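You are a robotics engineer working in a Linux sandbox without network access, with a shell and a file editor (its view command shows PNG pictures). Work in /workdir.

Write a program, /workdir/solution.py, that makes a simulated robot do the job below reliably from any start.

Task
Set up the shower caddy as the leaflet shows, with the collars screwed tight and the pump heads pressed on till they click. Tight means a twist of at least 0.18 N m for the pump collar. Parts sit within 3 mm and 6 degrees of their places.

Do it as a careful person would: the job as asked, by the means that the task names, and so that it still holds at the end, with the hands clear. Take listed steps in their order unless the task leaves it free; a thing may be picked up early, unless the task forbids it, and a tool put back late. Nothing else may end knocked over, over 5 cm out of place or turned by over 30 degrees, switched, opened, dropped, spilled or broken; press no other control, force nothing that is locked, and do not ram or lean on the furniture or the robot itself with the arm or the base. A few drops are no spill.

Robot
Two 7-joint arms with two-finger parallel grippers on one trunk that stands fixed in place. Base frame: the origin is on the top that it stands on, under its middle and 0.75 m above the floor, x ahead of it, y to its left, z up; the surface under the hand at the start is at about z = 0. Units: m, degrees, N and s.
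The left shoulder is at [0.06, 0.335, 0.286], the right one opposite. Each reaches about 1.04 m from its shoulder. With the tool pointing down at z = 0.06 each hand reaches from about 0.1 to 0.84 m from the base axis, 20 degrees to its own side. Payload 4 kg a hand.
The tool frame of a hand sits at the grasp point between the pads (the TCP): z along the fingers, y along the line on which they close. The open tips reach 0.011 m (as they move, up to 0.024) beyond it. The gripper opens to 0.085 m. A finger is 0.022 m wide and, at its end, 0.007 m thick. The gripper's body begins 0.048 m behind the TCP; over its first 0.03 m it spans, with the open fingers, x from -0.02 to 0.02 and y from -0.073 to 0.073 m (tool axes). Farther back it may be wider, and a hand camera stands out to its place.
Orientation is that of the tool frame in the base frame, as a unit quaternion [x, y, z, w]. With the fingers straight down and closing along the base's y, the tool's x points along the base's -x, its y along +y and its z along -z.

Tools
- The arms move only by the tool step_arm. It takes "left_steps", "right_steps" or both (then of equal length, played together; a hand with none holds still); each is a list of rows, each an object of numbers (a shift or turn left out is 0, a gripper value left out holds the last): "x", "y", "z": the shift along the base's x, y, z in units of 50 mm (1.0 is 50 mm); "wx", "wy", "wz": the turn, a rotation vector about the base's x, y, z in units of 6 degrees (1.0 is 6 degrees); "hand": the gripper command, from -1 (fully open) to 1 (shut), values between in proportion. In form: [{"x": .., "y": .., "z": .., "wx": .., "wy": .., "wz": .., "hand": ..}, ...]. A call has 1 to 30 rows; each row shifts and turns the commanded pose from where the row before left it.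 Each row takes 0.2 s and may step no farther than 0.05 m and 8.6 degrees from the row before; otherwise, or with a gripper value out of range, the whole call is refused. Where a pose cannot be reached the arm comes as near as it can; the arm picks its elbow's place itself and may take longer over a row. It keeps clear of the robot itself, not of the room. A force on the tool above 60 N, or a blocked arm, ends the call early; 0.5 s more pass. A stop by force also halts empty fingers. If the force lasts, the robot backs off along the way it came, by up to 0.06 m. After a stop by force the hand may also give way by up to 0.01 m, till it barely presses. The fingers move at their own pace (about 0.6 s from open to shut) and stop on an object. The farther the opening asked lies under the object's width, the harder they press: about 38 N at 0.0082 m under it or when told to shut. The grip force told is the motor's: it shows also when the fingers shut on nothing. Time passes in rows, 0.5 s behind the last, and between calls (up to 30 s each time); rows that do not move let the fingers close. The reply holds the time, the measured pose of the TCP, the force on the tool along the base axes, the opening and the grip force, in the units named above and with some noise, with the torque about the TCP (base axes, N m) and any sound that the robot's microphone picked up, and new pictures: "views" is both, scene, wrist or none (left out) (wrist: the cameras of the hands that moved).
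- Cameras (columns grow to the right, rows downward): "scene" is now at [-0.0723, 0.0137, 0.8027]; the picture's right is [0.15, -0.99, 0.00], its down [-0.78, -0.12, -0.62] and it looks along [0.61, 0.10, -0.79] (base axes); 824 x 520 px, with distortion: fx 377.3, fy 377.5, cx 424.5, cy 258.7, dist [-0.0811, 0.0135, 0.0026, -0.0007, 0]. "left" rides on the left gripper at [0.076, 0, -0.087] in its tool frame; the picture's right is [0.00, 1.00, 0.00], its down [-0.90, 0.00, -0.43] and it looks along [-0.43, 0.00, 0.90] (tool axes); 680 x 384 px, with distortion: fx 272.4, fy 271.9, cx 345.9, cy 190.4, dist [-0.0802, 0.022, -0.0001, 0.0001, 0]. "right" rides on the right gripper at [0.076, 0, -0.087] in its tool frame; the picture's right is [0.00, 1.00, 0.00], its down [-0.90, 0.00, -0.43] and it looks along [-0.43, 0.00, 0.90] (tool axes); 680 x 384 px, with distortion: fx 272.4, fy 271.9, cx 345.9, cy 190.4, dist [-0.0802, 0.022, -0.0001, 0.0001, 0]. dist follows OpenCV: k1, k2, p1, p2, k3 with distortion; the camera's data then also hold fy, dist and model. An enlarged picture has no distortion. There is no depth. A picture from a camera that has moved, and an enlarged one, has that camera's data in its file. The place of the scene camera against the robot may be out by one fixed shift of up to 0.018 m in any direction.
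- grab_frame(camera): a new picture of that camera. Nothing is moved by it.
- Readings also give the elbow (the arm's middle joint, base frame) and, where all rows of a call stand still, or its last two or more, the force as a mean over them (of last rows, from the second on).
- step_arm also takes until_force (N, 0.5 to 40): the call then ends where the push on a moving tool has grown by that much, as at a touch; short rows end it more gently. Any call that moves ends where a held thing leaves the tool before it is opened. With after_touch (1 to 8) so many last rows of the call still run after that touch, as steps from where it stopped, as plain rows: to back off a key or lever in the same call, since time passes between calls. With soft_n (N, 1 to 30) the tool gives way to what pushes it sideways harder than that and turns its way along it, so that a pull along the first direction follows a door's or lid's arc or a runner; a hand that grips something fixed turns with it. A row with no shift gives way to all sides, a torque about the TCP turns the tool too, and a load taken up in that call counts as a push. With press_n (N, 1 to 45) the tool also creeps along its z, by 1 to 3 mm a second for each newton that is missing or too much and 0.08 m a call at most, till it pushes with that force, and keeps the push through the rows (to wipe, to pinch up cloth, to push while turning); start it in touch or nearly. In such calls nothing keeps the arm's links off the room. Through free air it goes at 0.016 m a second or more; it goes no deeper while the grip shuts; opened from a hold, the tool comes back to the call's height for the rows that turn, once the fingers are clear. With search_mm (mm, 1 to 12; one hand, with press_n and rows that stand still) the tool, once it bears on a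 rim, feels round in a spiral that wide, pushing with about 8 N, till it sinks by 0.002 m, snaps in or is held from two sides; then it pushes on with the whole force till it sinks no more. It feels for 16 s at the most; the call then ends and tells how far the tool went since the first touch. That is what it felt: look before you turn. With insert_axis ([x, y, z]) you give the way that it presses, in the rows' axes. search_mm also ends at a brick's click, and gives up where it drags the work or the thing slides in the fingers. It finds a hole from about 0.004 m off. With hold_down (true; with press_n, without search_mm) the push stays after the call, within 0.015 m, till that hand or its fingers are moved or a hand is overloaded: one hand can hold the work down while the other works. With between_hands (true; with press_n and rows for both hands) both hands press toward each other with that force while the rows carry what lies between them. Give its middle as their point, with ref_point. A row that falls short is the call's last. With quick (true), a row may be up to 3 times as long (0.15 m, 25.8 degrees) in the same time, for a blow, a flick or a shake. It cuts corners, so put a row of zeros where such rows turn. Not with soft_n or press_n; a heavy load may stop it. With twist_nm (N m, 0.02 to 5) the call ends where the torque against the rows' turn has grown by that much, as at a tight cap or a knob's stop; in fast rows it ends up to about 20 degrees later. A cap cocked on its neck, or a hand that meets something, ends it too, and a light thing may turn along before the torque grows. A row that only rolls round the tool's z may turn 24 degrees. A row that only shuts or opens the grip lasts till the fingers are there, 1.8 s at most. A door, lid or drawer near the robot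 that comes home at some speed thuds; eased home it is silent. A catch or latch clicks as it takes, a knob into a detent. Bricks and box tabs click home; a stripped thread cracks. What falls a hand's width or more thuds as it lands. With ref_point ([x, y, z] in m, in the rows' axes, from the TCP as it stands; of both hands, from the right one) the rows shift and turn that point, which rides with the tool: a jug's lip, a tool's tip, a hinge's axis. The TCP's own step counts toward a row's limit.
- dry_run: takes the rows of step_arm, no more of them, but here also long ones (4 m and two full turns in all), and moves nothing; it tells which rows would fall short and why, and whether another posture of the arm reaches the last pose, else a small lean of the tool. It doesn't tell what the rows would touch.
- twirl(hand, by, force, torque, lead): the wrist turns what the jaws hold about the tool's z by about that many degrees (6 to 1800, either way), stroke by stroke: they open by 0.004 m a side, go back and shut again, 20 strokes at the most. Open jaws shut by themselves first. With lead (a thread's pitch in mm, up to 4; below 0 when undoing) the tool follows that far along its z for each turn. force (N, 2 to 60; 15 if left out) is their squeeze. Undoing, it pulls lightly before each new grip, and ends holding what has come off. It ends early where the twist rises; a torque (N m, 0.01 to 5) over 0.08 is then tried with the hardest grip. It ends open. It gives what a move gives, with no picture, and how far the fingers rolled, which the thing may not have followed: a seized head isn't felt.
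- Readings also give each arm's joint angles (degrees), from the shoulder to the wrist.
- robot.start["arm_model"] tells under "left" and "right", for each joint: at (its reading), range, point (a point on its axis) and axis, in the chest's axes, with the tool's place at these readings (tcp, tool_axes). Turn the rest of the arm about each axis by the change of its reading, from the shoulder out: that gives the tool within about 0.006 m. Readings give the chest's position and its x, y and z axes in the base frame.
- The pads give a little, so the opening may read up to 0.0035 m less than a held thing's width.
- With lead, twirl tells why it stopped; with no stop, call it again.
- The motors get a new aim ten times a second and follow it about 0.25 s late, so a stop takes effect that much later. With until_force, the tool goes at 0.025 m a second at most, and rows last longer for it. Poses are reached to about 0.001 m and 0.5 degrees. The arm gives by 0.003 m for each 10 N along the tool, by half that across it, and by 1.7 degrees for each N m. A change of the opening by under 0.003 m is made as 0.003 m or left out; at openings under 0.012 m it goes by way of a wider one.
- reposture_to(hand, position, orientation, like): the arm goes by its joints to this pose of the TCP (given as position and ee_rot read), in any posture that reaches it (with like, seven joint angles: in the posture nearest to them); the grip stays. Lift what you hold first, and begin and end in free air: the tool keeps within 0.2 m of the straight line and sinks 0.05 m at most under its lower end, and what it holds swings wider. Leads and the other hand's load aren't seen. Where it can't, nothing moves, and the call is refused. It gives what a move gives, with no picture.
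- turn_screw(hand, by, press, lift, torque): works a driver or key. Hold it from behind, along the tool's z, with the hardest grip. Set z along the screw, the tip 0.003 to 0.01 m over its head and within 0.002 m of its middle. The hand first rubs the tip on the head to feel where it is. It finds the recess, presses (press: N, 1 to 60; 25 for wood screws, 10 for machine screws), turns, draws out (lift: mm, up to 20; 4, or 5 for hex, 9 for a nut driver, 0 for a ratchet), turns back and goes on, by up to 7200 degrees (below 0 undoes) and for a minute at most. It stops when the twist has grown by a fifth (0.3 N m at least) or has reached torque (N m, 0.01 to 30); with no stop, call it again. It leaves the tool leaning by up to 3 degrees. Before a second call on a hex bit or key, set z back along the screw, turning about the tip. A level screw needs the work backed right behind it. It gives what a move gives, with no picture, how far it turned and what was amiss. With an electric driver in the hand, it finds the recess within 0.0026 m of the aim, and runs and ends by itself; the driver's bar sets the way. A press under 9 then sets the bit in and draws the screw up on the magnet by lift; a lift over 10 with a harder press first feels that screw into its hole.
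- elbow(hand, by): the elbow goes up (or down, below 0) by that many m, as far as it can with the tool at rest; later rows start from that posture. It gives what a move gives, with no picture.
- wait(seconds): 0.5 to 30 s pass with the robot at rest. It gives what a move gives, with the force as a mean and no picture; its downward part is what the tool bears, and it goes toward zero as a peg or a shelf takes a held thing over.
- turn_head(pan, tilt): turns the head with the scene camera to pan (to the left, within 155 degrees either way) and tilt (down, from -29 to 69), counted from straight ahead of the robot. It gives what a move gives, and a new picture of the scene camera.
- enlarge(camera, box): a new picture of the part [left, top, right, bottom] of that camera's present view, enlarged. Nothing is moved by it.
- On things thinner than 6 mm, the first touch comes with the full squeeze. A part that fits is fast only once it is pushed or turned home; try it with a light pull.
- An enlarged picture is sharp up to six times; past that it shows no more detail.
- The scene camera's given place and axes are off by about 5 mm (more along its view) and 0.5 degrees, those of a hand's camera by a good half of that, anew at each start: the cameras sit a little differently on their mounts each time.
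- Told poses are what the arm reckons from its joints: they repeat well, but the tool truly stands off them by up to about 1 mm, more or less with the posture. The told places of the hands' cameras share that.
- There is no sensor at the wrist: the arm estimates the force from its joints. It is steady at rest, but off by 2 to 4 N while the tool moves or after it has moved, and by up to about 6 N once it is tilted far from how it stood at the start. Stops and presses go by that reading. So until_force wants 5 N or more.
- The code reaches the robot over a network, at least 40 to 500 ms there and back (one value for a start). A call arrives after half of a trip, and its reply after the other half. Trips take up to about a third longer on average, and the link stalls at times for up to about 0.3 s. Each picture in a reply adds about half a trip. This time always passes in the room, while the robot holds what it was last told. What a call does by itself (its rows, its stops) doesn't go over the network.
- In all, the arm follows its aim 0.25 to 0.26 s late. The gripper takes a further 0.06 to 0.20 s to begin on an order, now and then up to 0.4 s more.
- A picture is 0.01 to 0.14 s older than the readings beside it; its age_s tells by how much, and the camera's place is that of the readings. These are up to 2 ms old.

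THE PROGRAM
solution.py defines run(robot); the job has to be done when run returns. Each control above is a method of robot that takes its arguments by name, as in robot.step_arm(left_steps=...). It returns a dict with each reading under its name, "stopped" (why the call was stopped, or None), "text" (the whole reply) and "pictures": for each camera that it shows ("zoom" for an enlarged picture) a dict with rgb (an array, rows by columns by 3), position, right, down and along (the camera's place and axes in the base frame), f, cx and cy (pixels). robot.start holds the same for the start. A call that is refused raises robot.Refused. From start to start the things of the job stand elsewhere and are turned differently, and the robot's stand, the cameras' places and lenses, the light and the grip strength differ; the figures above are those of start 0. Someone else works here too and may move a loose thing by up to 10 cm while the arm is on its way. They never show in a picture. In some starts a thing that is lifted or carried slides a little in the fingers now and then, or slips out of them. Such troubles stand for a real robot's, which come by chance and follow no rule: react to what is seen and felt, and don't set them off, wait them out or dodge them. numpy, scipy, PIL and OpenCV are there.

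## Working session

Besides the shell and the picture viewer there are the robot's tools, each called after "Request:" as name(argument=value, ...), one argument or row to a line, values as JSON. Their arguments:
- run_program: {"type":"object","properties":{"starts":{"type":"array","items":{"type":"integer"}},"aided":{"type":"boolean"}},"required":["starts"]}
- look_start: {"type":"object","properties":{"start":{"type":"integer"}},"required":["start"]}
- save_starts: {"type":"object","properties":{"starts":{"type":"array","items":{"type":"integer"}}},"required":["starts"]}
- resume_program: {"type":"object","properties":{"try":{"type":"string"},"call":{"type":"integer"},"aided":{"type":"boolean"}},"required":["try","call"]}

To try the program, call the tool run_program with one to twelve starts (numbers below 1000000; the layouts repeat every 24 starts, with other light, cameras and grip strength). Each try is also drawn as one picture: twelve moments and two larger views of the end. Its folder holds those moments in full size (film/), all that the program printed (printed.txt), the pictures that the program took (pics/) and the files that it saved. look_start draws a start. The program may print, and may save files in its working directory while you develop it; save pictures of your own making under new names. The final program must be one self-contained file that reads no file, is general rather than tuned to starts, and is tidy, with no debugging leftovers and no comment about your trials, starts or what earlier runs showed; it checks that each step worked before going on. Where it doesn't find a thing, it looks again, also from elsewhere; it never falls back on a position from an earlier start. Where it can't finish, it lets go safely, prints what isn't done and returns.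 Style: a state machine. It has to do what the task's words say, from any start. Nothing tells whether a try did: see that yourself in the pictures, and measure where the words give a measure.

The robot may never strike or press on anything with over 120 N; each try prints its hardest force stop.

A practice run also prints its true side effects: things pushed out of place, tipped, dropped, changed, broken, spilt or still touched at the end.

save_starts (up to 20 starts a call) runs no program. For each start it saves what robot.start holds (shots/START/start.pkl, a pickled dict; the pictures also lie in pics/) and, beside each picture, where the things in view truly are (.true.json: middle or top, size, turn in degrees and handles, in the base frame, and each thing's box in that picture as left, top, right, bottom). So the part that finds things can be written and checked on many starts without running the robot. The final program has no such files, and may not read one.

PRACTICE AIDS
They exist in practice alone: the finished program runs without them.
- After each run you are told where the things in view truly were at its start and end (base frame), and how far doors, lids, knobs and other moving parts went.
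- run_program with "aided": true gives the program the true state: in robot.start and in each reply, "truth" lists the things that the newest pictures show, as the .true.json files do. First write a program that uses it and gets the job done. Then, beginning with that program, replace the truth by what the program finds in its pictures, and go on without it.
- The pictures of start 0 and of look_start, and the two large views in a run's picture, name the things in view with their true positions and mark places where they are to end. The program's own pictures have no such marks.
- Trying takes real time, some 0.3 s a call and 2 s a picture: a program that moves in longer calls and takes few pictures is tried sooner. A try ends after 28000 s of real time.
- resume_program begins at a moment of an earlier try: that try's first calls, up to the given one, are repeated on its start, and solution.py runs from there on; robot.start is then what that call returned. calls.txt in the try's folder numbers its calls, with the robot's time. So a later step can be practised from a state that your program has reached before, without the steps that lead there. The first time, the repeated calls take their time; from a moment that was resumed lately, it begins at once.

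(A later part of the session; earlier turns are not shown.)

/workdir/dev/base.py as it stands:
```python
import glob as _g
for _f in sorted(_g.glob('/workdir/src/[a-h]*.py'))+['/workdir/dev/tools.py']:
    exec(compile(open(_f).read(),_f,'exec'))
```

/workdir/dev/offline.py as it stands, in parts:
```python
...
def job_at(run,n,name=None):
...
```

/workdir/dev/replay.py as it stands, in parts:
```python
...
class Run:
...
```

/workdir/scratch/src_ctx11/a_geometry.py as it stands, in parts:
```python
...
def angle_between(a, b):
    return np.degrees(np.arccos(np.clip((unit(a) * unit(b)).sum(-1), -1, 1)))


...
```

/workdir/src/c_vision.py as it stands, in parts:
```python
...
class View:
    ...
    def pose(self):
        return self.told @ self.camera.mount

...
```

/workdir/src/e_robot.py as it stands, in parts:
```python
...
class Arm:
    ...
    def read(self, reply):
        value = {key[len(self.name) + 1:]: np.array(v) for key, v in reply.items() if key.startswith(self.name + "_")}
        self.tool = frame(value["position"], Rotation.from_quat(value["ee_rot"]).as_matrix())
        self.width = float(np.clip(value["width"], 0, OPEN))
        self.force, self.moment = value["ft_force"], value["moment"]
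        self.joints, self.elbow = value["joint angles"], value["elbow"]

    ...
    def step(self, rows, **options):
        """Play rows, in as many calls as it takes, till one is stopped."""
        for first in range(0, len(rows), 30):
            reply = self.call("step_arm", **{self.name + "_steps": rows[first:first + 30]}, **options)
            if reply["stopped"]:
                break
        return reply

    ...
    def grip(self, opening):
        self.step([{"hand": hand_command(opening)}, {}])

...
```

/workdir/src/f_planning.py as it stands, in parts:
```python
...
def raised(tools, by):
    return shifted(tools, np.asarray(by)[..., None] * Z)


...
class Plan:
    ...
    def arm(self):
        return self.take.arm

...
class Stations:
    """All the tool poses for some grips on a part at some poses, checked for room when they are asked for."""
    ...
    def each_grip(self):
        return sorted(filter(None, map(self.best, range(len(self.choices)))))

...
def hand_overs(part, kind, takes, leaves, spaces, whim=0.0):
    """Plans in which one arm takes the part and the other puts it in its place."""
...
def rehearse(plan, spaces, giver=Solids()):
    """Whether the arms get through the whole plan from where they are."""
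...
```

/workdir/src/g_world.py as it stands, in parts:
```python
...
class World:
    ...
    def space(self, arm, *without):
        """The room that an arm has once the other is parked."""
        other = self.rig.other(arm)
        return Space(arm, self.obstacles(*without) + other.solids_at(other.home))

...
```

```bash
cd /workdir && sed -n 1,330p src/f_planning.py
```

```text
# ------------------------------------------------------------------ planning

LEANS = (0, 7, 13, 17, 21, 25, 33, 42, 51, 60, 70, 80, 90, 100, 110, 120, 130, 140, 152, 166, 180)
TIGHTEST = 0.6  # the least share of the room that each part of the hand should have
SHUT = 0.003  # the opening at which the fingertips serve as one


def yawed(count):
    return frame(rotation=turn(Z, np.arange(count) * 360 / count))


def backed(tools, by):
    return shifted(tools, -np.asarray(by)[..., None] * tools[..., :3, 2])


def raised(tools, by):
    return shifted(tools, np.asarray(by)[..., None] * Z)


@dataclass
class Grip:
    """One way to hold a part."""
    tool: np.ndarray  # in the part's frame
    width: float
    cost: float
    depth: float = 0.0  # how far the fingers reach past the part's nearest point

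    def measured(self, shape):
        cloud, tip = apply(inverse(self.tool), shape.cloud), tip_reach(self.width)
        return replace(self, depth=tip - cloud[np.abs(cloud[:, 0]) < 0.016, 2].min(initial=tip))


def grips(point, width, yaws, reach, spots, cost=0.0, axes=np.eye(3)):
    """Grips about a point (mm), leaning up to reach degrees; spots: (across, from the tip, cost) on the pad."""
    leans = sorted({wrapped(sign * lean) for lean in LEANS for sign in (-1, 1) if lean <= reach})
    return [Grip(frame(np.array(point) * MM, axes @ turn(Z, yaw) @ DOWN @ turn(Y, lean))
                 @ at(across, 0, inset - tip_reach(width * MM) / MM), width * MM, cost + extra + min(abs(lean), 90) / 60)
            for yaw, lean, (across, inset, extra) in itertools.product(yaws, leans, spots)]


@dataclass
class Kind:
    """How one kind of part is handled."""
    name: str
    shape: Shape
    symmetries: np.ndarray
    grips: list  # those with which it may be put in its place
    pickups: list  # further ones, to take it as it lies and hand it over
    lift: float = 0.035  # straight up, to get it out of any holder
    wobble: float = 0.7  # degrees by which it may rock between the pads
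    play: float = 4 * MM  # how far to the side it may seem to be in its seat; wide where the seat confines it

    def __post_init__(self):
        self.grips, self.pickups = self.fitting(self.grips), self.fitting(self.pickups)

    def fitting(self, candidates):
        """The grips in which only the pads touch the part."""
        body, kept = self.shape.hollow or self.shape.solids, []
        for grip in candidates:
            points, needs = hand_points(round(grip.width + MM, 3))
            near = points[:, 2] > -0.11
            if (body.distances(apply(grip.tool, points[near])).min(0) > 0.6 * needs[near] - 0.7 * MM).all():
                kept.append(grip.measured(self.shape))
        return kept

    def takes(self, space, pose):
        """The stations at which an arm could take such a part at a pose."""
        return Stations(space, self.grips + self.pickups, pose @ self.symmetries, self.lift, 0.018)

    def sits(self, pose, seat):
        """Whether a part at this pose is in that seat, with room left for the error of the measurement."""
        axes = [2] if len(self.symmetries) > 4 else [0, 2]
        angles = angle_between((seat @ self.symmetries)[:, :3, axes].swapaxes(1, 2), pose[:3, axes].T)
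        shift = apply(pose, self.shape.middle) - apply(seat, self.shape.middle)
        return norm(shift[:2]) < self.play and abs(shift[2]) < 2.6 * MM and angles.max(1).min() < 4.5


def corners(inset, cost, across=5.5):
    return [(-across, inset, cost), (across, inset, cost)]


def make_kinds():
    """The kinds of parts by name; bottles and plates have one for each colour."""
    low = [(0, 7, 0), (0, 4.5, 0.4), (0, 2.5, 0.9)] + corners(4, 0.7)
    thin = [(0, 4, 0), (0, 2.5, 0.6)] + corners(3, 0.5) + corners(1, 1.2)
    deep = [(0, 14, 0), (0, 4, 0.8), (0, -8, 2)]
    on_end = turn(X, 90)  # makes the fingers close along the part's z

    def either_way_up(shape):
        return np.concatenate([yawed(2), yawed(2) @ shape.upset])

    def along(make, places):
        return [grip for place in places for grip in make(place)]

    kinds = [
        Kind("tube", tube_shape(), yawed(24),
             grips((0, 0, 12), 14, [0], 140, [(0, 8, 0), (0, 5, 0.3)] + corners(5, 0.6)),
             grips((0, 0, -19), 16.3, [0], 140, [(0, 5, 0)] + corners(3, 0.4)), lift=0.115),
        Kind("collar", collar_shape(), yawed(24),
             grips((0, 0, 9.5), 33.6, [0], 180, low + corners(1, 1.5)),
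             grips((0, 0, 9.2), 18.5, [0, 180], 0, [(0, 10, 0), (0, 0, 0.3), (0, -6, 0.6)], 1.5, on_end), lift=0.045),
        Kind("head", head_shape(), yawed(1),
             grips((0, 0, 17), 23.5, [0, 180], 100, [(0, 12, 0), (0, 7, 0.4), (0, 4, 1)])
             + grips((0, 0, 17), 23.5, [-25, 25, 155, 205], 42, [(0, 12, 0)], 0.5),
             grips((0, 0, 5), 19, [0, 180], 180, [(0, 4, 0)] + corners(3, 0.3))
             + grips((0, 0, 9.7), 19.4, [0, 180], 180, [(0, 6, 0), (0, 1, 0.4)], 0.5, on_end)
             + along(lambda roll: grips((19, 0, 15.8), 6, [0, 180], 51, corners(3, 0) + corners(1.5, 0.4), 1,
                                        turn(X, roll)), range(0, 360, 15)), wobble=6),
        Kind("dish", dish_shape(), yawed(2),
             along(lambda y: grips((0, y, 17), 58, [90], 60, low, abs(y) / 25), (-25, -12, 0, 12, 25))
             + grips((0, 40.5, 16), 4, [0, 180], 51, low, 2.5),
             along(lambda y: grips((0, y, 6), 58, [90], 180, low[:2], 0.5), (-28, 0, 28))
             + grips((27, 0, 16), 4, [90, -90], 51, low[:2], 2)),
        Kind("grid", grid_shape(), yawed(2),
             along(lambda y: grips((0, y, 12.5), 57.7, [90], 60, thin, abs(y) / 25), (-25, -12, 0, 12, 25)),
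             along(lambda y: grips((0, y, 10.5), 57.7, [90], 180, thin, 0.5), (-30, 0, 30))),
        Kind("soap", soap_shape(), either_way_up(soap_shape()),
             grips((0, 0, 11), 44, [90], 100, low) + grips((0, 0, 11), 70, [0], 100, low, 0.8),
             along(lambda y: grips((0, y, 11), 44, [90], 180, low[:1]), (-22, 22))
             + along(lambda y: grips((0, y, 11), 22, [0], 180, low[:1], 0.5, on_end), (-20, 0, 20)), play=2.2 * MM),
        Kind("brush", brush_shape(), either_way_up(brush_shape()),
             grips((0, 0, 74), 32, [0], 140, [(0, 10, 0), (0, 5, 0.4), (0, 0, 1)])
             + grips((0, 0, 45), 32, [0], 140, [(0, 4, 1)]),
             grips((0, 0, 62), 21, [90], 180, [(0, 4, 0)], 2)),
    ]
    for colour in ORDER:
        kinds.append(Kind(
            colour + " bottle", bottle_shape(colour), yawed(4),
            along(lambda z: grips((0, 0, z), 50, [0], 140, deep, abs(z - 76) / 45), (84, 76, 62, 45, 20))
            + grips((0, 0, 105), 25.2, [0, 22, 45, 68], 100, [(0, 7, 0)] + corners(6, 0), 2), []))
        kinds.append(Kind(
            colour + " plate", plate_shape(colour), yawed(2),
            along(lambda z: grips((0, 0, z), 50, [90], 140, [(0, 7, 0), (0, 3.5, 0.6), (0, 1, 2)] + corners(6, 0.4)
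                                  + corners(4, 1, 7.5), abs(z - 25) / 7), (18, 25, 31)),
            grips((0, 0, 30), 3.7, [0], 60, [(0, 3, 0)], 0.5) + grips((0, 0, 8), 50, [90], 180, [(0, 4, 0), (0, 1, 1)])
            + grips((0, 0, 17), 34, [0, 180], 25, [(0, 1, 1)] + corners(0, 1.2), 0, on_end)))
    return {kind.name: kind for kind in kinds}


class Space:
    """Clearance checks of one arm against fixed solids and the table."""

    def __init__(self, arm, solids):
        self.arm, self.kinematics, self.solids = arm, arm.kinematics, solids

    def __add__(self, solids):
        return Space(self.arm, self.solids + solids)

    def gaps(self, tools, points):
        """Distances from anything of points that ride with the tool, poses by points."""
        flat = apply(tools, points).reshape(-1, 3)
        gaps = flat[:, 2].copy()
        extents = np.einsum("nij,nj->ni", np.abs(self.solids.poses[:, :3, :3]), self.solids.halves) + 0.03
        lows, highs = self.solids.poses[:, :3, 3] - extents, self.solids.poses[:, :3, 3] + extents
        near = ((lows < flat.max(0)) & (highs > flat.min(0))).all(1)
        for group in (near & (highs[:, 2] < 0.09), near & (highs[:, 2] >= 0.09)):
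            if group.any():
                close = ((flat > lows[group].min(0)) & (flat < highs[group].max(0))).all(1)
                gaps[close] = np.minimum(gaps[close], self.solids.only(group).distances(flat[close]).min(0))
        return gaps.reshape(len(tools), -1)

    def arm_gaps(self, tools, elbows=None):
        points = self.kinematics.link_points(tools, self.kinematics.elbows(tools) if elbows is None else elbows)
        flat = points.reshape(-1, 3)
        gaps = np.minimum(self.solids.distances(flat).min(0, initial=1), flat[:, 2])
        return gaps.reshape(len(tools), -1).min(1) - 0.055

    def room(self, tools, opening):
        """The least room over the poses, as a share of what is needed; the first is tried alone, to fail fast."""
        points, needs = hand_points(round(opening, 3))
        room = (self.gaps(tools[:1], points) / needs).min()
        if room > TIGHTEST:
            room = min(room, (self.gaps(tools, points) / needs).min(), self.arm_gaps(tools[[0, -1]]).min() / 0.015)
        return room


def posture_cost(kinematics, tools):
    """Zero for easy poses, rising toward the joints' limits; inf beyond them."""
    joints, margin = kinematics.solve(tools)
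    cost = np.exp(-np.maximum(margin, 0) / 8) + np.abs(joints[..., 6]) / 400 + 0.4 * np.exp(-(joints[..., 5] / 15) ** 2)
    return np.where(margin > 0, cost + np.maximum(angle_between(tools[..., :3, 2], -Z) - 20, 0) / 50, np.inf)


def crowding(room):
    return 2.5 * np.exp(1.8 * (TIGHTEST - room)) if room > TIGHTEST else np.inf


@dataclass(order=True)
class Station:
    """Where an arm takes or leaves a part."""
    cost: float
    arm: Arm = field(compare=False)
    grip: Grip = field(compare=False)
    tool: np.ndarray = field(compare=False)
    opening: float = field(compare=False)  # to come or go with
    back: float = field(compare=False)  # the straight way along the fingers without the part
    rise: float = field(compare=False)  # the straight way up or down with it

    @property
    def clear(self):
        return backed(self.tool, self.back)

    @property
    def above(self):
        return raised(self.tool, self.rise)


@dataclass(order=True)
class Plan:
    """One arm's move of a part; after a hand-over, then is the other arm's. With no leave it is only picked up."""
    cost: float
    part: Thing = field(compare=False)
    grasp: np.ndarray = field(compare=False)  # the tool in the part's frame
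    take: Station = field(compare=False)
    leave: Station = field(compare=False, default=None)
    then: "Plan" = field(compare=False, default=None)

    @property
    def arm(self):
        return self.take.arm

    @property
    def goal(self):
        return self.leave.tool @ inverse(self.grasp)


class Stations:
    """All the tool poses for some grips on a part at some poses, checked for room when they are asked for."""

    def __init__(self, space, choices, poses, rise, margin):
        self.space, self.choices, self.rise = space, choices, rise
        self.tools = poses @ np.array([grip.tool for grip in choices])[:, None]
        self.backs = np.array([grip.depth + margin for grip in choices])
        self.bounds = sum(posture_cost(space.kinematics, tools) for tools in
                          (self.tools, backed(self.tools, self.backs[:, None]), raised(self.tools, rise))) / 3
        self.bounds += np.array([[grip.cost / 2] for grip in choices])
        self.best = functools.lru_cache(maxsize=None)(self.cheapest)

    def checked(self, index, variant):
        """The station for one grip and pose with the best opening, or None if there is no room."""
        space, grip, tool, back = self.space, self.choices[index], self.tools[index, variant], self.backs[index]
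        shut = space.room(raised(tool, np.linspace(0, self.rise, 4)), grip.width)
        best, least = None, np.inf
        for extra, cost in ((0.016, 0), (0.009, 0.4), (0.005, 1.3)) if shut > TIGHTEST else ():
            opening = round(min(grip.width + extra, OPEN), 3)
            room = min(shut, space.room(backed(tool, back * np.linspace(0, 1, 5) ** 1.5), opening))
            if cost + crowding(room) < least:
                best, least = opening, cost + crowding(room)
            if room > 0.9 * min(shut, 2):
                break
        if best is None:
            return None
        eye = (backed(tool, back / 2) @ space.arm.mount)[:3, 3]
        hidden = space.solids.hide(eye, dome(apply(tool, tip_reach(grip.width) * Z) + 0.005 * Z, 0.018)).mean()
        return Station(self.bounds[index, variant] + least + 1.5 * hidden, space.arm, grip, tool, best, back, self.rise)

    def cheapest(self, index):
        best = None
        for variant in np.argsort(self.bounds[index]):
            if self.bounds[index, variant] >= (best.cost - 0.25 if best else np.inf):
                break
            best = min(filter(None, (best, self.checked(index, variant))), default=None)
        return best

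    def each_grip(self):
        return sorted(filter(None, map(self.best, range(len(self.choices)))))

    def each_pose(self):
        return sorted(filter(None, (self.checked(*where) for where in np.argwhere(np.isfinite(self.bounds)))))


def transfers(part, takes, leaves, whim=0.0, extra=0.0):
    """Plans for one arm to move a part between two sets of stations, cheapest first; whim varies the order."""
    count = len(leaves.choices)
    extras = extra + whim * RANDOM.exponential(size=count)
    bounds = extras + takes.bounds[:count].min(1) + leaves.bounds.min(1)
    ready = []
    for index in np.argsort(bounds)[:np.isfinite(bounds).sum()]:
        while ready and ready[0].cost < bounds[index] + 0.4:
            yield heapq.heappop(ready)
        take = takes.best(index)
        leave = take and leaves.best(index)
        if leave:
            cost = extras[index] + take.cost + leave.cost
            heapq.heappush(ready, Plan(cost, part, inverse(part.pose) @ take.tool, take, leave))
    yield from sorted(ready)


def in_air(arm, grip, tool):
    """A station with nothing under the part, as for a hand-over."""
    return Station(0, arm, grip, tool, round(min(grip.width + 0.012, OPEN), 3), grip.depth + 0.025, 0)


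def mutual_room(first, second):
    """The room that each of two hands on one part has, coming or going past the other, less 2 mm for errors."""
    rooms = []
    for one, other in ((first, second), (second, first)):
        solids = hand_shape(round(other.grip.width, 3)).solids.moved(other.tool)
        for opening, by in ((one.grip.width, 0), (one.opening, 0), (one.opening, 0.015), (one.opening, one.back)):
            points, needs = hand_points(round(opening, 3))
            rooms.append(((solids.distances(apply(backed(one.tool, by), points)).min(0) - 2 * MM) / needs).min())
            if rooms[-1] < TIGHTEST:
                return 0
    return min(rooms)


def hand_overs(part, kind, takes, leaves, spaces, whim=0.0):
    """Plans in which one arm takes the part and the other puts it in its place."""
    symmetries = kind.symmetries[::max(len(kind.symmetries) // 8, 1)]
    grasps = np.reshape([symmetries @ leave.grip.tool for leave in leaves], (-1, 4, 4))
    leaves = [leave for leave in leaves for _ in symmetries]
    probes = np.array([apply(grasp, hand_probes(leave.grip.width)) for grasp, leave in zip(grasps, leaves)])
    pairs = []
    for take in takes if leaves else ():
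        grasp = inverse(part.pose) @ take.tool
        solids = hand_shape(round(take.grip.width, 3)).solids.moved(grasp)
        gaps = solids.distances(probes.reshape(-1, 3)).min(0).reshape(len(probes), -1).min(1)
        pairs += [(take.cost + leaves[i].cost + 3 * np.exp(-gaps[i] / 0.008) + whim * RANDOM.exponential(),
                   take, in_air(take.arm, take.grip, grasp), in_air(leaves[i].arm, leaves[i].grip, grasps[i]), leaves[i])
                  for i in np.argsort(-gaps)[:min((gaps > 0.005).sum(), 12)] if leaves[i].arm is not take.arm]
    for cost, take, give, receive, leave in sorted(pairs, key=lambda pair: pair[0])[:600]:
        if mutual_room(give, receive) > TIGHTEST:
            place = meeting_place(give, receive, spaces)
            if place is not None:
                then = Plan(cost, part, receive.tool, replace(receive, tool=place @ receive.tool), leave)
                yield Plan(cost, part, give.tool, take, replace(give, tool=place @ give.tool), then)
```

```bash
cd /workdir && sed -n 331,500p src/f_planning.py; cat src/e_robot.py
```

```text
def meeting_place(give, receive, spaces):
    """A pose of the part in the air at which both arms hold it with ease, or None."""
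    places = frame(RANDOM.uniform((0.3, -0.2, 0.18), (0.65, 0.2, 0.34), (2000, 3)),
                   Rotation.random(2000, RANDOM).as_matrix())
    cost = 2 * places[:, 2, 3] + sum(posture_cost(hand.arm.kinematics, places @ tool) / 2
                                     for hand in (give, receive) for tool in (hand.tool, hand.clear))
    for place in places[np.argsort(cost)[:min(np.isfinite(cost).sum(), 25)]]:
        if all(spaces[one.arm].room(place @ np.array([one.tool, one.clear]), one.opening) > 2
               and Space(one.arm, other.arm.solids_at(place @ other.tool)).arm_gaps((place @ one.tool)[None]) > 0.04
               for one, other in ((give, receive), (receive, give))):
            return place
    return None


def resting_places(part, table, around):
    """Poses in which a part could be put down on free table: upright if it stands so, else the lowest first."""
    shape = part.shape
    grid = np.array(list(itertools.product(spaced(0.2, 0.8, 0.04), spaced(-0.6, 0.6, 0.04), [0.01])))
    room = np.minimum(around.distances(grid).min(0), table.inset(grid) - 0.05) - shape.radius
    cost = norm(grid - part.middle) + norm(grid - (0.42, 0, 0)) - 5 * np.minimum(room, 0.07)
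    places = grid[np.argsort(cost + 9 * (room < 0.02))[:12:3]]
    rests = frame(rotation=ON_ANY_FACE) @ frame(-shape.middle)
    heights = -apply(rests, shape.hull)[..., 2].min(1)
    foot = shape.hull[shape.hull[:, 2] < shape.hull[:, 2].min() + MM]
    stands = np.ptp(foot[:, :2], axis=0).min() > 0.6 * heights[0]
    for i, place in itertools.product(np.argsort(heights - stands * (np.arange(len(rests)) == 0)), places):
        yield frame(np.r_[place[:2], heights[i]]) @ yawed(12) @ rests[i]


def dense(start, end, extra_turns=0):
    """Close poses along a straight move."""
    length, angle = sweep(start, end, extra_turns, np.ones(1))[1]
    return sweep(start, end, extra_turns, np.linspace(0, 1, int(length / 0.014 + angle / 6) + 2))[0]


@dataclass
class Route:
    poses: np.ndarray  # one for each row
    joints: np.ndarray  # at its end


def plan_route(space, start, joints, goal, opening, load=np.zeros((0, 3)), tries=40):
    """A clear way between two poses, as low and direct as can be found; else None."""
    points, needs = hand_points(round(opening, 3), coarse=True)
    points, needs = np.vstack([points, load]), np.r_[needs, np.full(len(load), 2 * MM)]
    ends = np.array([start, goal])
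    spare = np.minimum(np.minimum((space.gaps(ends, points) - needs).min(1), space.arm_gaps(ends)), 0.015)

    def leg(first, joints, last):
        change = difference(first, last)
        if norm(change) < 1e-4:
            return Route(np.zeros((0, 4, 4)), joints)
        plumb = norm(np.delete(change, 2)) < 1e-4
        for extra_turns in (0, -np.sign(joints[6]) * space.kinematics.side):
            tools = dense(first, last, extra_turns)
            away = np.array([norm(apply(tools, points[::40]) - apply(end, points[::40])).mean(1) for end in ends])
            wanted = np.minimum((spare[:, None] - 2 * MM + 0.15 * away).min(0), 0 if plumb and not extra_turns else 0.015)
            if len(tools) > 80 or any(((space.gaps(tools[i:i + 8], points) - needs).min(1) < wanted[i:i + 8]).any()
                                      for i in range(0, len(tools), 8)):
                return None
            tracked = space.kinematics.track(joints, tools)
            if tracked:
                clear = (space.arm_gaps(tools, tracked[1]) > wanted).all()
                return Route(paced(first, last, extra_turns), tracked[0]) if clear else None
        return None

    def up_to(pose, height):
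        return raised(pose, max(height - pose[2, 3], 0))

    def wander(pose):
        """A random pose higher up, perhaps farther back, to the side, leaning less or turned."""
        back, aside, upright, turned = RANDOM.random(4) < (0.4, 0.5, 0.5, 0.3)
        shift = aside * RANDOM.normal(size=3) * (0.07, 0.07, 0) - back * RANDOM.uniform(0, 0.1) * pose[:3, 2]
        swing = np.radians(angle_between(pose[:3, 2], -Z)) * unit(np.cross(pose[:3, 2], -Z))
        pose = nudged(pose, np.r_[shift, upright * RANDOM.uniform(0.2, 1.2) * swing]) @ at(yaw=turned * RANDOM.normal() * 70)
        return up_to(pose, min(pose[2, 3] + RANDOM.uniform(0, 0.22), 0.45))

    def joins(first, last):
        joints, margins = space.kinematics.solve(np.array([first, last]))
        return margins[1] > 0 and leg(first, joints[0], last)

    def detours():
        yield []
        for height in np.arange(min(start[2, 3], goal[2, 3]) + 0.02, 0.46, 0.03):
            yield [up_to(start, height), up_to(goal, height)]
        trees = [[start]], [[goal]]  # the clear chains of poses that lead away from each end
        for side in [0, 1] * tries:
            chain, far = (tree[RANDOM.integers(len(tree))] for tree in (trees[side], trees[1 - side]))
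            via = wander(chain[-1])
            if len(chain) < 4 and joins(chain[-1], via):
                trees[side].append(chain + [via])
                if joins(far[-1], via):
                    yield (chain[1:] + [via] + far[:0:-1])[::1 - 2 * side]

    for vias in detours():
        stops, legs = [start, *vias, goal], [Route(np.zeros((0, 4, 4)), joints)]
        for first, last in zip(stops, stops[1:]):
            legs.append(leg(first, legs[-1].joints, last))
            if legs[-1] is None:
                break
        else:
            return Route(np.concatenate([route.poses for route in legs]), legs[-1].joints)
    return None


def rehearse(plan, spaces, giver=Solids()):
    """Whether the arms get through the whole plan from where they are."""
    arm, take, leave, shape = plan.arm, plan.take, plan.leave, plan.part.shape
    space, joints = spaces[arm], arm.joints
    if not arm.load:
        crowded = space + giver + shape.solids.moved(take.tool @ inverse(plan.grasp))
        way = plan_route(crowded, arm.tool, joints, take.clear, take.opening)
        lifted = way and arm.kinematics.track(
            way.joints, np.concatenate([dense(take.clear, take.tool), dense(take.tool, take.above)]))
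        if not lifted or not leave:
            return bool(lifted)
        joints = lifted[0]
    way = plan_route(space, take.above, joints, leave.above, take.grip.width, apply(inverse(plan.grasp), shape.cloud))
    done = way and arm.kinematics.track(
        way.joints, np.concatenate([dense(leave.above, leave.tool), dense(leave.tool, leave.clear)]))
    return bool(done) and (not plan.then or rehearse(plan.then, spaces, arm.solids_at(leave.tool)))


def drags(part, kind, spaces, table):
    """Ways to slide a part that can't be taken to where it can, under the fingertips: arm, first and last pose."""
    cloud, middle = apply(part.pose, part.shape.cloud), part.middle
    close = cloud[norm((cloud - middle)[:, :2]) < 0.016]
    tip = np.r_[middle[:2], close[:, 2].max()]
    angles = np.array(list(itertools.product(range(0, 360, 20), (-50, -35, -20, 0, 20, 35, 50))), float)
    tools = backed(frame(tip, turn(Z, angles[:, 0]) @ DOWN @ turn(Y, angles[:, 1])), tip_reach(SHUT))
    tools = raised(tools, 0.011 * np.abs(np.sin(np.radians(angles[:, 1]))))
    shifts = np.concatenate([length * yawed(16)[:, :3, 0] for length in (0.025, 0.045, 0.08)])
    order = norm((middle + shifts)[:, :2] - (0.45, 0)) + 0.8 * norm(shifts) + RANDOM.uniform(0, 0.01, len(shifts))
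    cloud[:, 2] = np.maximum(cloud[:, 2], cloud[:, 2].min() + 5 * MM)
    for shift, space in itertools.product(shifts[np.argsort(order)], spaces.values()):
        gaps = space.gaps(frame(np.linspace(0, 1, 6)[:, None] * shift), cloud)
        if gaps.min() < min(gaps[0].min() - MM, 3 * MM) or table.inset(middle + shift) < part.shape.radius:
            continue
        takes = kind.takes(space, shifted(part.pose, shift))
        if not any(takes.best(index) for index in np.argsort(takes.bounds.min(1))[:60]):
            continue
        cost = sum(posture_cost(space.kinematics, raised(ends, by))
                   for ends in (tools, shifted(tools, shift)) for by in (0, 0.025))
        for tool in tools[np.argsort(cost)[:min(np.isfinite(cost).sum(), 12)]]:
            if space.room(np.array([tool, shifted(tool, shift / 2), shifted(tool, shift)]), SHUT) > 1:
                yield space.arm, tool, shifted(tool, shift)


def viewpoints(arm, space, hiders, middle, probes, distance, slants, taken=(), variety=0.0):
    """Tool poses for a look at some points, best first, with their costs. taken: camera poses of earlier looks."""
    angles = np.array(list(itertools.product(range(0, 360, 20), slants, range(0, 360, 60))), float)
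    rotations = turn(Z, angles[:, 0]) @ turn(Y, 180 - angles[:, 1]) @ turn(Z, angles[:, 2])
    cameras = frame(middle - distance * rotations[..., 2], rotations @ turn(X, -8))
    tools = cameras @ inverse(arm.mount)
    cost = posture_cost(arm.kinematics, tools) + norm(tools[:, :3, 3] - arm.tool[:3, 3])
    cost += np.abs(arm.kinematics.solve(tools)[0][:, 6] - arm.joints[6]) / 200
    cost += 30 * np.maximum(0.2 - np.minimum(tools[:, 0, 3], arm.kinematics.wrist(tools)[:, 0]), 0)
    for pose in taken:
        cost += 4 * np.exp(-(angle_between(middle - cameras[:, :3, 3], middle - pose[:3, 3]) / 25) ** 2)
        cost += variety * np.exp(-(angle_between(cameras[:, :3, 0], pose[:3, 0]) / 70) ** 2)
    cost += np.repeat([8 * hiders.hide(eye, probes).mean() for eye in cameras[::6, :3, 3]], 6)
    points, needs = hand_points(arm.opening, coarse=True)
    for i in np.argsort(cost)[:np.isfinite(cost).sum()]:
        if min((space.gaps(tools[i, None], points) - needs).min(), space.arm_gaps(tools[i, None])[0]) > 0.012:
            yield cost[i], arm, tools[i]


# ---------------------------------------------------------- driving the robot

DOWN = np.diag([1.0, -1.0, -1.0])  # fingers down, hand camera on the side away from the robot


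class Setback(Exception):
    """A step did not work; the state machine looks again and tries anew."""


class Mishap(Setback):
    """Something fell, was bumped or was moved, so things may no longer be where they were."""


def rod(start, end, radius):
    along = unit(end - start)
    across = unit(np.cross(along, (0.3, 0.5, 0.1)))
    pose = frame((start + end) / 2, np.c_[across, np.cross(along, across), along])
    return Solids(pose, (radius, radius, norm(end - start) / 2 + 0.7 * radius), [True])


def hand_command(opening):
    return float(np.clip(1 - 2 * opening / OPEN, -1, 1))


class Arm:
    """One arm with its gripper and hand camera, and its latest readings."""

    def __init__(self, name, robot):
        self.name, self.robot = name, robot
        self.load = None  # the thing in the fingers
        self.hold = None  # its pose in the tool frame
        self.held_width = 0.0  # the opening when it was taken
        self.heard = ""  # the sounds during its calls
        self.read(robot.start)
        self.kinematics = Kinematics(name, robot.start, self.tool)
        self.home = frame((0.40, 0.46 * self.kinematics.side, 0.41), DOWN)
        self.camera = Camera()
        self.lens = View(robot.start["pictures"][name], self.camera)
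        self.told_mount = inverse(self.tool) @ self.lens.told

    def read(self, reply):
        value = {key[len(self.name) + 1:]: np.array(v) for key, v in reply.items() if key.startswith(self.name + "_")}
        self.tool = frame(value["position"], Rotation.from_quat(value["ee_rot"]).as_matrix())
        self.width = float(np.clip(value["width"], 0, OPEN))
        self.force, self.moment = value["ft_force"], value["moment"]
        self.joints, self.elbow = value["joint angles"], value["elbow"]

    @property
    def opening(self):
        return round(self.width, 3)

    @property
    def parked(self):
        return self.error(self.home) < 0.02

    @property
    def has_load(self):
        return self.width > max(self.held_width - 0.008, 0.5 * self.held_width)

    def check_load(self):
        if not self.has_load:
            raise Mishap("it has slipped out of the fingers")

    @property
    def mount(self):
        return self.told_mount @ self.camera.mount

    def solids_at(self, tool, elbow=None):
        elbow = self.kinematics.elbows(tool) if elbow is None else elbow
        return (hand_shape(self.opening).solids.moved(tool) + rod(self.kinematics.shoulder, elbow, 0.06)
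                + rod(elbow, self.kinematics.wrist(tool), 0.055))

    @property
    def solids(self):
        return self.solids_at(self.tool, self.elbow)

    def call(self, control, **arguments):
        reply = getattr(self.robot, control)(**arguments)
        self.read(reply)
        self.heard += " ".join(line for line in reply["text"].splitlines() if line.startswith("heard"))
        if self.load:
            self.load.pose = self.tool @ self.hold
        return reply

    def step(self, rows, **options):
        """Play rows, in as many calls as it takes, till one is stopped."""
        for first in range(0, len(rows), 30):
            reply = self.call("step_arm", **{self.name + "_steps": rows[first:first + 30]}, **options)
            if reply["stopped"]:
                break
        return reply

    def follow(self, poses, opening=None, settle=1):
        """Move through free air; anything that stops the move is a mishap."""
        rows = as_rows(self.tool, poses) + [{} for _ in range(settle)]
        if opening is not None:
            rows[0]["hand"] = hand_command(opening)
        reply = self.step(rows)
        if reply["stopped"]:
            raise Mishap(f"the {self.name} arm was stopped: {reply['stopped']}")

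    def straight(self, goal, stride=0.03, **options):
        self.follow(paced(self.tool, goal, stride=stride), **options)

    def error(self, goal):
        """How far the tool is off a pose, counting a degree as two millimetres."""
        twist = difference(goal, self.tool)
        return norm(twist[:3]) + 2 * MM * np.degrees(norm(twist[3:]))

    def feel(self, goal, axis, force=6):
        """Line up with a pose along an axis and go there slowly. True if something was met on the way."""
        length = max((goal - self.tool)[:3, 3] @ axis, MM)
        left = np.r_[np.arange(0, min(length, 0.03), 0.003), np.arange(0.03, length, 0.005)][::-1]
        poses = shifted(goal, -left[:, None] * axis)
        reply = self.step(as_rows(self.tool, [*paced(self.tool, poses[0], stride=0.01), *poses[1:]]), until_force=force)
        return bool(reply["stopped"])

    def push_down(self, force, seconds, **options):
        self.step([{} for _ in range(round(seconds / 0.2))], press_n=force, insert_axis=[0, 0, -1], **options)

    def ease(self):
        """Take back a push; till then the arm aims deeper than it stands."""
        self.push_down(2, 1.8)

    def grip(self, opening):
        self.step([{"hand": hand_command(opening)}, {}])

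    def raise_elbow(self):
        sunk = self.kinematics.elbows(self.tool)[2] - self.elbow[2]
        if sunk > 0.02:
            self.call("elbow", hand=self.name, by=float(sunk))

    def reposture(self, goal):
        """Go by the joints, into the posture that the plans count on."""
        self.call("reposture_to", hand=self.name, position=goal[:3, 3].tolist(),
                  orientation=Rotation.from_matrix(goal[:3, :3]).as_quat().tolist(),
                  like=self.kinematics.solve(goal)[0].tolist())


class Rig:
    """Both arms and the head."""

    def __init__(self, robot):
        self.robot = robot
        self.arms = [Arm(name, robot) for name in ("left", "right")]
        self.scene, self.lens = Camera(slop=0.8 * MM, play=12 * MM), None
        self.feet = sum((rod(arm.kinematics.shoulder * (1, 1, 0), arm.kinematics.shoulder, 0.065) for arm in self.arms),
                        rod(np.zeros(3), 0.25 * Z, 0.065))
        self.body = self.feet + rod(np.zeros(3), 0.75 * Z, 0.065)

    def other(self, arm):
        return self.arms[arm is self.arms[0]]

    @property
    def solids(self):
        return (self.arms[0].solids + self.arms[1].solids + self.feet).grown(MM)

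    def overview(self):
        self.lens = View(self.robot.turn_head(pan=0, tilt=56)["pictures"]["scene"], self.scene, self.solids)
        return self.lens

    def enlarged(self, name, lens, points):
        picture = self.robot.enlarge(camera=name, box=lens.box_round(points))["pictures"]["zoom"]
        return View(picture, lens.camera, self.solids)

    def glance(self, points):
        """The scene camera's picture of some points."""
        return self.enlarged("scene", self.lens, points)

    def shoot(self, arm, points):
        """A hand camera's picture of some points."""
        arm.lens.told = arm.tool @ arm.told_mount
        return self.enlarged(arm.name, arm.lens, points)

    def stereo(self, arm, points):
        return [self.shoot(arm, points), self.glance(points)]


def dome(middle, radius):
    """Points on the upper half of a sphere."""
    directions = np.array(list(itertools.product((-1, 0, 1), (-1, 0, 1), (0, 1))), float)
    return middle + radius * unit(directions)
```

```bash
cd /workdir && cat dev/offline.py && cat scratch/ed.py && cat dev/drop.py
```

```text
exec(open('/workdir/dev/replay.py').read().split("if __name__")[0])
class FR:
    Refused=KeyError
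    def __init__(s,start): s.start=start
def job_at(run,n,name=None):
    r=[r for r in run.R if r[0]=='state' and r[1]<=n and name in (None,r[2])][-1]
    job=Job(FR(run.R[0][1])); w=job.world; d=r[7]
    for t,(_,p) in zip(w.fixtures+w.parts,r[3]): t.pose=p
    for t,s,l in zip(w.parts,d['sure'],d.get('last',[None]*19)): t.sure,t.last=s,l
    for st,(i,fast,done) in zip(job.steps,d['steps']):
        st.part=None if i is None else w.parts[i]; st.fast,st.done=fast,done
        if st.part: w.placed.append(st.part)
    for c,(m,t) in zip([job.rig.scene]+[a.camera for a in job.rig.arms],d['mounts']): c.mount[:]=m; c.table=t
    for a,(tool,j,wd),(i,hold,hw) in zip(job.rig.arms,r[4],d['loads']):
        a.tool,a.joints,a.width=tool,j,wd; a.elbow=a.kinematics.elbows(tool); a.load=None if i is None else w.parts[i]; a.hold,a.held_width=hold,hw
    w.tray.shape=tray_shape(); w.unknown=Solids(); w.table=Table.__new__(Table); w.table.sides=r[5]
    job.step=job.steps[r[6]]; job.surveyed=True
    return job
def sub(path, old, new, count=1):
    s=open(path).read(); assert s.count(old)>=1, (path, old[:60]); assert count!=1 or s.count(old)==1,(path,'multi',old[:60]); open(path,'w').write(s.replace(old,new))
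def between(path, a, b, new):
    s=open(path).read(); assert s.count(a)==1,(path,a,s.count(a)); i=s.index(a); j=len(s) if b is None else s.index(b,i+1); open(path,'w').write(s[:i]+new+s[j:])
A,B,C,D,E,F,G,H=['/workdir/src/'+n+'.py' for n in 'a_geometry b_models c_vision d_search e_robot f_planning g_world h_job'.split()]


# ---- development only: let go of parts on the way, to practise recovery
import json as _json
_D = dict(left={}, armed=False)
_init0 = Job.__init__
def _only(s, robot):
    _init0(s, robot)
    cfg = _json.load(open('/workdir/scratch/drop.json'))
    rng = _D['rng'] = np.random.default_rng([cfg['seed'], int(abs(robot.start['left_position'][1]) * 1e4), int(abs(robot.start['right_position'][0]) * 1e4)])
    _ST['all'] = list(s.steps)
    _D['left'] = {t: int(rng.random() < p) for t, p in zip(s.steps, cfg['p'])}
    _log('SCENARIO', [i for i, t in enumerate(s.steps) if _D['left'][t]])
    s.steps = s.steps[:cfg.get('upto', 19)]
Job.__init__ = _only
_carry0 = Job.carry
def _carry(s):
    _D['armed'] = _D['left'][s.step] > 0 and s.step
    try: return _carry0(s)
    finally: _D['armed'] = False
Job.carry = _carry
_follow0 = Arm.follow
def _follow(a, poses, opening=None, settle=1):
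    if _D['armed'] and a.load and len(poses) > 2:
        _D['left'][_D['armed']] -= 1
        k = int(_D['rng'].integers(0, len(poses) - 1))
        rows = as_rows(a.tool, poses)[:k + 3]; rows[k]['hand'] = hand_command(a.width + 0.012)
        rows += [{}, {}]
        a.step(rows); a.grip(0)
        _log('DROP', a.load.name, f'row {k}/{len(poses)}', _p(a.load.pose))
        raise Mishap('dropped on purpose')
    return _follow0(a, poses, opening, settle)
Arm.follow = _follow
_after0 = Job.after
def _after(s, setback):
    r = _after0(s, setback)
    if (s.step.tries > 8 or 'not to be found' in str(setback)) and s.surveyed and not s.holder:
        _log('GIVEUP', s.step.kind.name); print('GIVEUP', s.step.kind.name); gone = s.step; base = gone.guide or gone
        s.steps = [t for t in s.steps if t is not gone and (t.part or t.guide is not base)]; s.step = s.steps[0]; s.given_up = False
        for p in s.world.parts:
            if not p.sure: p.last = None
    return r
Job.after = _after
```

```bash
cd /workdir && export OMP_NUM_THREADS=1 OPENBLAS_NUM_THREADS=1 && cat > scratch/p1.py <<'E'
exec(open('/workdir/dev/offline.py').read())
import sys,time,collections
run=Run(sys.argv[1]); 
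for n in map(int,sys.argv[2:]):
    job=job_at(run,n,'plan'); w=job.world; step=job.step; kind=step.kind; arms=job.rig.arms
    parts=[p for p in job.loose_parts if p.sure and p.name==kind.name]
    goals=raised(job.seat,step.drop)@kind.symmetries
    for part in parts:
        print(n,part.name,(part.pose[:3,3]*1000).round(), 'axes x',part.pose[:3,0].round(2),'z',part.pose[:3,2].round(2))
        spaces={arm:w.space(arm,part) for arm in arms}
        takes=[t for arm in arms for t in kind.takes(spaces[arm],part.pose).each_grip()]
        leaves=[l for arm in arms for l in Stations(spaces[arm],kind.grips,goals,step.entry,0.008).each_grip()]
        print(' takes',collections.Counter((t.arm.name,round(t.grip.width*1000,1)) for t in takes))
        print(' leaves',collections.Counter((t.arm.name,round(t.grip.width*1000,1),round(angle_between(t.grip.tool[:3,2],-Z))) for t in leaves))
        t0=time.time()
        hs=list(itertools.islice(hand_overs(part,kind,takes,leaves,spaces),25))
        print(' handovers',len(hs),time.time()-t0,[rehearse(h,spaces) for h in hs[:6]])
E
python3 scratch/p1.py 020_start7 436 459 502
```

```text
436 head [486. 103.  10.] axes x [-0.46  0.86 -0.22] z [0.86 0.5  0.14]
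 takes Counter({('left', 6.0): 22, ('right', 6.0): 16, ('left', 19.4): 9, ('right', 19.4): 9})
 leaves Counter({('left', 23.5, 7): 20, ('left', 23.5, 13): 20, ('left', 23.5, 17): 20, ('left', 23.5, 21): 20, ('left', 23.5, 25): 20, ('left', 23.5, 33): 18, ('right', 23.5, 7): 18, ('right', 23.5, 13): 18, ('right', 23.5, 17): 18, ('right', 23.5, 21): 18, ('right', 23.5, 25): 18, ('left', 23.5, 42): 16, ('left', 23.5, 51): 12, ('left', 23.5, 60): 12, ('left', 23.5, 70): 12, ('right', 23.5, 33): 11, ('left', 23.5, 0): 10, ('right', 23.5, 0): 9, ('right', 23.5, 42): 9, ('left', 23.5, 80): 6, ('left', 23.5, 90): 6, ('right', 23.5, 51): 6, ('right', 23.5, 60): 3})
 handovers 0 0.05981564521789551 []
459 head [547.  47.  10.] axes x [-0.97  0.06 -0.23] z [0.03 0.99 0.13]
 takes Counter({('left', 6.0): 17, ('right', 6.0): 15, ('left', 19.4): 10, ('right', 19.4): 8})
 leaves Counter({('left', 23.5, 7): 20, ('left', 23.5, 13): 20, ('left', 23.5, 17): 20, ('left', 23.5, 21): 20, ('left', 23.5, 25): 20, ('left', 23.5, 33): 18, ('right', 23.5, 7): 18, ('right', 23.5, 13): 18, ('right', 23.5, 17): 18, ('right', 23.5, 21): 18, ('right', 23.5, 25): 18, ('left', 23.5, 42): 16, ('left', 23.5, 51): 12, ('left', 23.5, 60): 12, ('left', 23.5, 70): 12, ('right', 23.5, 33): 11, ('left', 23.5, 0): 10, ('right', 23.5, 0): 9, ('right', 23.5, 42): 9, ('left', 23.5, 80): 6, ('left', 23.5, 90): 6, ('right', 23.5, 51): 6, ('right', 23.5, 60): 3})
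 handovers 0 0.056182861328125 []
502 head [550.  48.  10.] axes x [-0.97 -0.01 -0.25] z [-0.04  0.99  0.13]
 takes Counter({('left', 6.0): 20, ('right', 6.0): 14, ('left', 19.4): 10, ('right', 19.4): 8})
 leaves Counter({('left', 23.5, 7): 20, ('left', 23.5, 13): 20, ('left', 23.5, 17): 20, ('left', 23.5, 21): 20, ('left', 23.5, 25): 20, ('left', 23.5, 33): 18, ('right', 23.5, 7): 18, ('right', 23.5, 13): 18, ('right', 23.5, 17): 18, ('right', 23.5, 21): 18, ('right', 23.5, 25): 18, ('left', 23.5, 42): 16, ('left', 23.5, 51): 12, ('left', 23.5, 60): 12, ('left', 23.5, 70): 12, ('right', 23.5, 33): 11, ('left', 23.5, 0): 10, ('right', 23.5, 0): 9, ('right', 23.5, 42): 9, ('left', 23.5, 80): 6, ('left', 23.5, 90): 6, ('right', 23.5, 51): 6, ('right', 23.5, 60): 3})
 handovers 0 0.060253143310546875 []
```

```bash
cd /workdir && export OMP_NUM_THREADS=1 OPENBLAS_NUM_THREADS=1 && sed -n 1,200p src/b_models.py | grep -n "def \|class " | head -40; grep -n "def head_shape" -A14 src/b_models.py; grep -n "def hand_shape" -A42 src/b_models.py; head -c 1500 dev/replay.py
```

```text
13:def caddy_shape():
20:def bottle_shape(colour):
28:def tube_shape():
34:def collar_shape():
40:def head_shape():
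47:def plate_shape(colour):
51:def dish_shape():
61:def grid_shape():
70:def soap_shape():
74:def brush_shape():
80:def rack_shape():
92:def tray_shape(stocked=False):
102:def leaflet_shape():
110:def tub_shape():
120:def tip_reach(opening):
126:def hand_shape(opening):
131:    def block(x, y, z):
135:    def link(start, end, width):
158:def surface_points(solids, steps):
173:def hand_points(opening, coarse=False):
184:def hand_probes(opening):
193:class Kinematics:
196:    def __init__(self, name, start, tool):
40:def head_shape():
41-    shape = Shape("black chrome", 2).cylinder(19, 0, 14, rims=(-1,)).bore(8.5, 0, -1).cylinder(23, 15.8, 19.4)
42-    shape.edges = shape.edges[(shape.edges[:, 13] == 0) | (shape.edges[:, 11] >= 0)]
43-    shape.cylinder(6.1, 12, 27, (0, 0, 15.8), ALONG_X, rims=())
44-    return shape.cylinder(5.4, 0, 6, (26.5, 0, 15.8), turn(Y, 125), rims=(1,))
45-
46-
47-def plate_shape(colour):
48-    return Shape(colour, 2).box((50, 3.7, 34), (0, 0, 17), 0.6, 0.6).lettering(40, 1.9, (22, 24))
49-
50-
51-def dish_shape():
52-    shape = Shape("white chrome").box((58, 85, 22), (0, 0, 11), 3.9, 0.6).outline((50, 77.3), (0, 0, 22))
53-    shape.add_skin(np.array(list(itertools.product(spaced(-22, 22, 8), spaced(-36, 36, 8), [20]))), Z, 64)
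54-    walls = Shape().box((58, 85, 4), (0, 0, 2))
126:def hand_shape(opening):
127-    """Gripper, camera and wrist in the tool frame; the first two solids are the pads."""
128-    half, tip = opening / MM / 2, tip_reach(opening) / MM
129-    shape = Shape()
130-
131-    def block(x, y, z):
132-        low, high = np.sort([x, y, z]).T
133-        shape.box(high - low, (low + high) / 2, drawn=False)
134-
135-    def link(start, end, width):
136-        way = np.r_[0, np.subtract(end, start)]
137-        shape.box((width, 14, norm(way) + 12), np.r_[0, start] + way / 2,
138-                  axes=np.c_[X, np.cross(unit(way), X), unit(way)], drawn=False)
139-
140-    for s in (-1, 1):
141-        block((-11, 11), (s * half, s * (half + 6.7)), (tip - PAD_LENGTH, tip))
142-    for s in (-1, 1):
143-        block((-8, 8), (s * (half + 6.7), s * (half + 13)), (tip - 46, tip - 6.5))
144-        block((-14, 14), (s * (half + 1), s * (half + 26)), (tip - 55, tip - 42))
145-    for s in (-1, 1):
146-        link((s * (half + 25.5), tip - 51), (s * (54 + 0.22 * half), -68 - 0.013 * half ** 2), 28)
147-        link((s * (half + 7), tip - 46), (s * 12.7, -86), 39)
148-    block((-20, 20), (-25, 25), (-78, -48))
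149-    block((-30, 30), (-45, 45), (-100, -76))
150-    block((-52, -36), (-20, 20), (-118, -85))
151-    shape.cylinder(77, -150, -86, drawn=False)
152-    block((62, 97), (-22, 22), (-116, -84))
153-    block((36, 66), (-10, 10), (-126, -100))
154-    block((30, 82), (-46, 46), (-185, -132))
155-    return shape.cylinder(86, -260, -150, drawn=False)
156-
157-
158-def surface_points(solids, steps):
159-    """Points all over the solids' surfaces, with the index of the solid that each lies on."""
160-    points, owners = [], []
161-    for i, (pose, half, is_round, step) in enumerate(zip(solids.poses, solids.halves, solids.rounds, steps)):
162-        ticks = [np.linspace(-1, 1, int(np.ceil(2 * h / step)) + 1) for h in half]
163-        grid = np.stack(np.meshgrid(*ticks), -1).reshape(-1, 3)
164-        grid = grid[np.abs(grid).max(1) > 0.999]
165-        if is_round:
166-            grid[:, :2] = unit(grid[:, :2]) * np.abs(grid[:, :2]).max(1, keepdims=True)
167-        points.append(apply(pose, grid * half))
168-        owners.append(np.full(len(grid), i))
exec(open('/workdir/dev/base.py').read())
import time,os
KINDS=make_kinds()
SH={k:v.shape for k,v in KINDS.items()}; SH.update(caddy=caddy_shape(),rack=rack_shape(),tray=tray_shape(),leaflet=leaflet_shape(),tub=tub_shape())
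class Run:
    def __init__(s,name):
        s.dir=glob.glob(f'/workdir/runs/{name}*')[0] if not os.path.isdir('/workdir/runs/'+name) else '/workdir/runs/'+name
        s.R=pickle.load(open(s.dir+'/rec.pkl','rb')); s.V={r[1]:r for r in s.R if r[0]=='view'}; s.cams={}
        s.files=sorted((p for p in glob.glob(s.dir+'/pics/*.png') if not os.path.basename(p).startswith('000')),key=lambda p:int(os.path.basename(p).split('_')[0]))
    def view(s,n):
        r=s.V[n]; f=s.files[sorted(s.V).index(n)]
        cam=s.cams.setdefault(r[8],Camera(r[6],r[7],r[10] if len(r)>10 else 0))
        if r[7] is not None: cam.table=r[7]
        v=View({**r[2],'rgb':cv2.imread(f)[...,::-1]},cam,Solids(r[3],r[4],r[5])); v.n=n; v.truth=r[9]
        if cam.table is None: cam.table=[q[7] for q in s.V.values() if q[8]==r[8]][-1]
        return v
    def sights(s,n): return [r for r in s.R if r[0]=='sight' and r[1]==n]
    def state(s,n): return [r for r in s.R if r[0]=='state' and r[1]<=n][-1]
def things(L): return [Thing(n,SH[n],None,p,True) for n,p in L if p is not None]
def overlay(run,n):
    v=run.view(n); im=v.rgb[...,::-1].copy()
    for r in run.sights(n): draw(v,[(SH[r[2]],r[4])],solids_of(things(r[5])),im=im)
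    return im
def show(ims,labels,cols=3,w=520):
    sheet([cv
```

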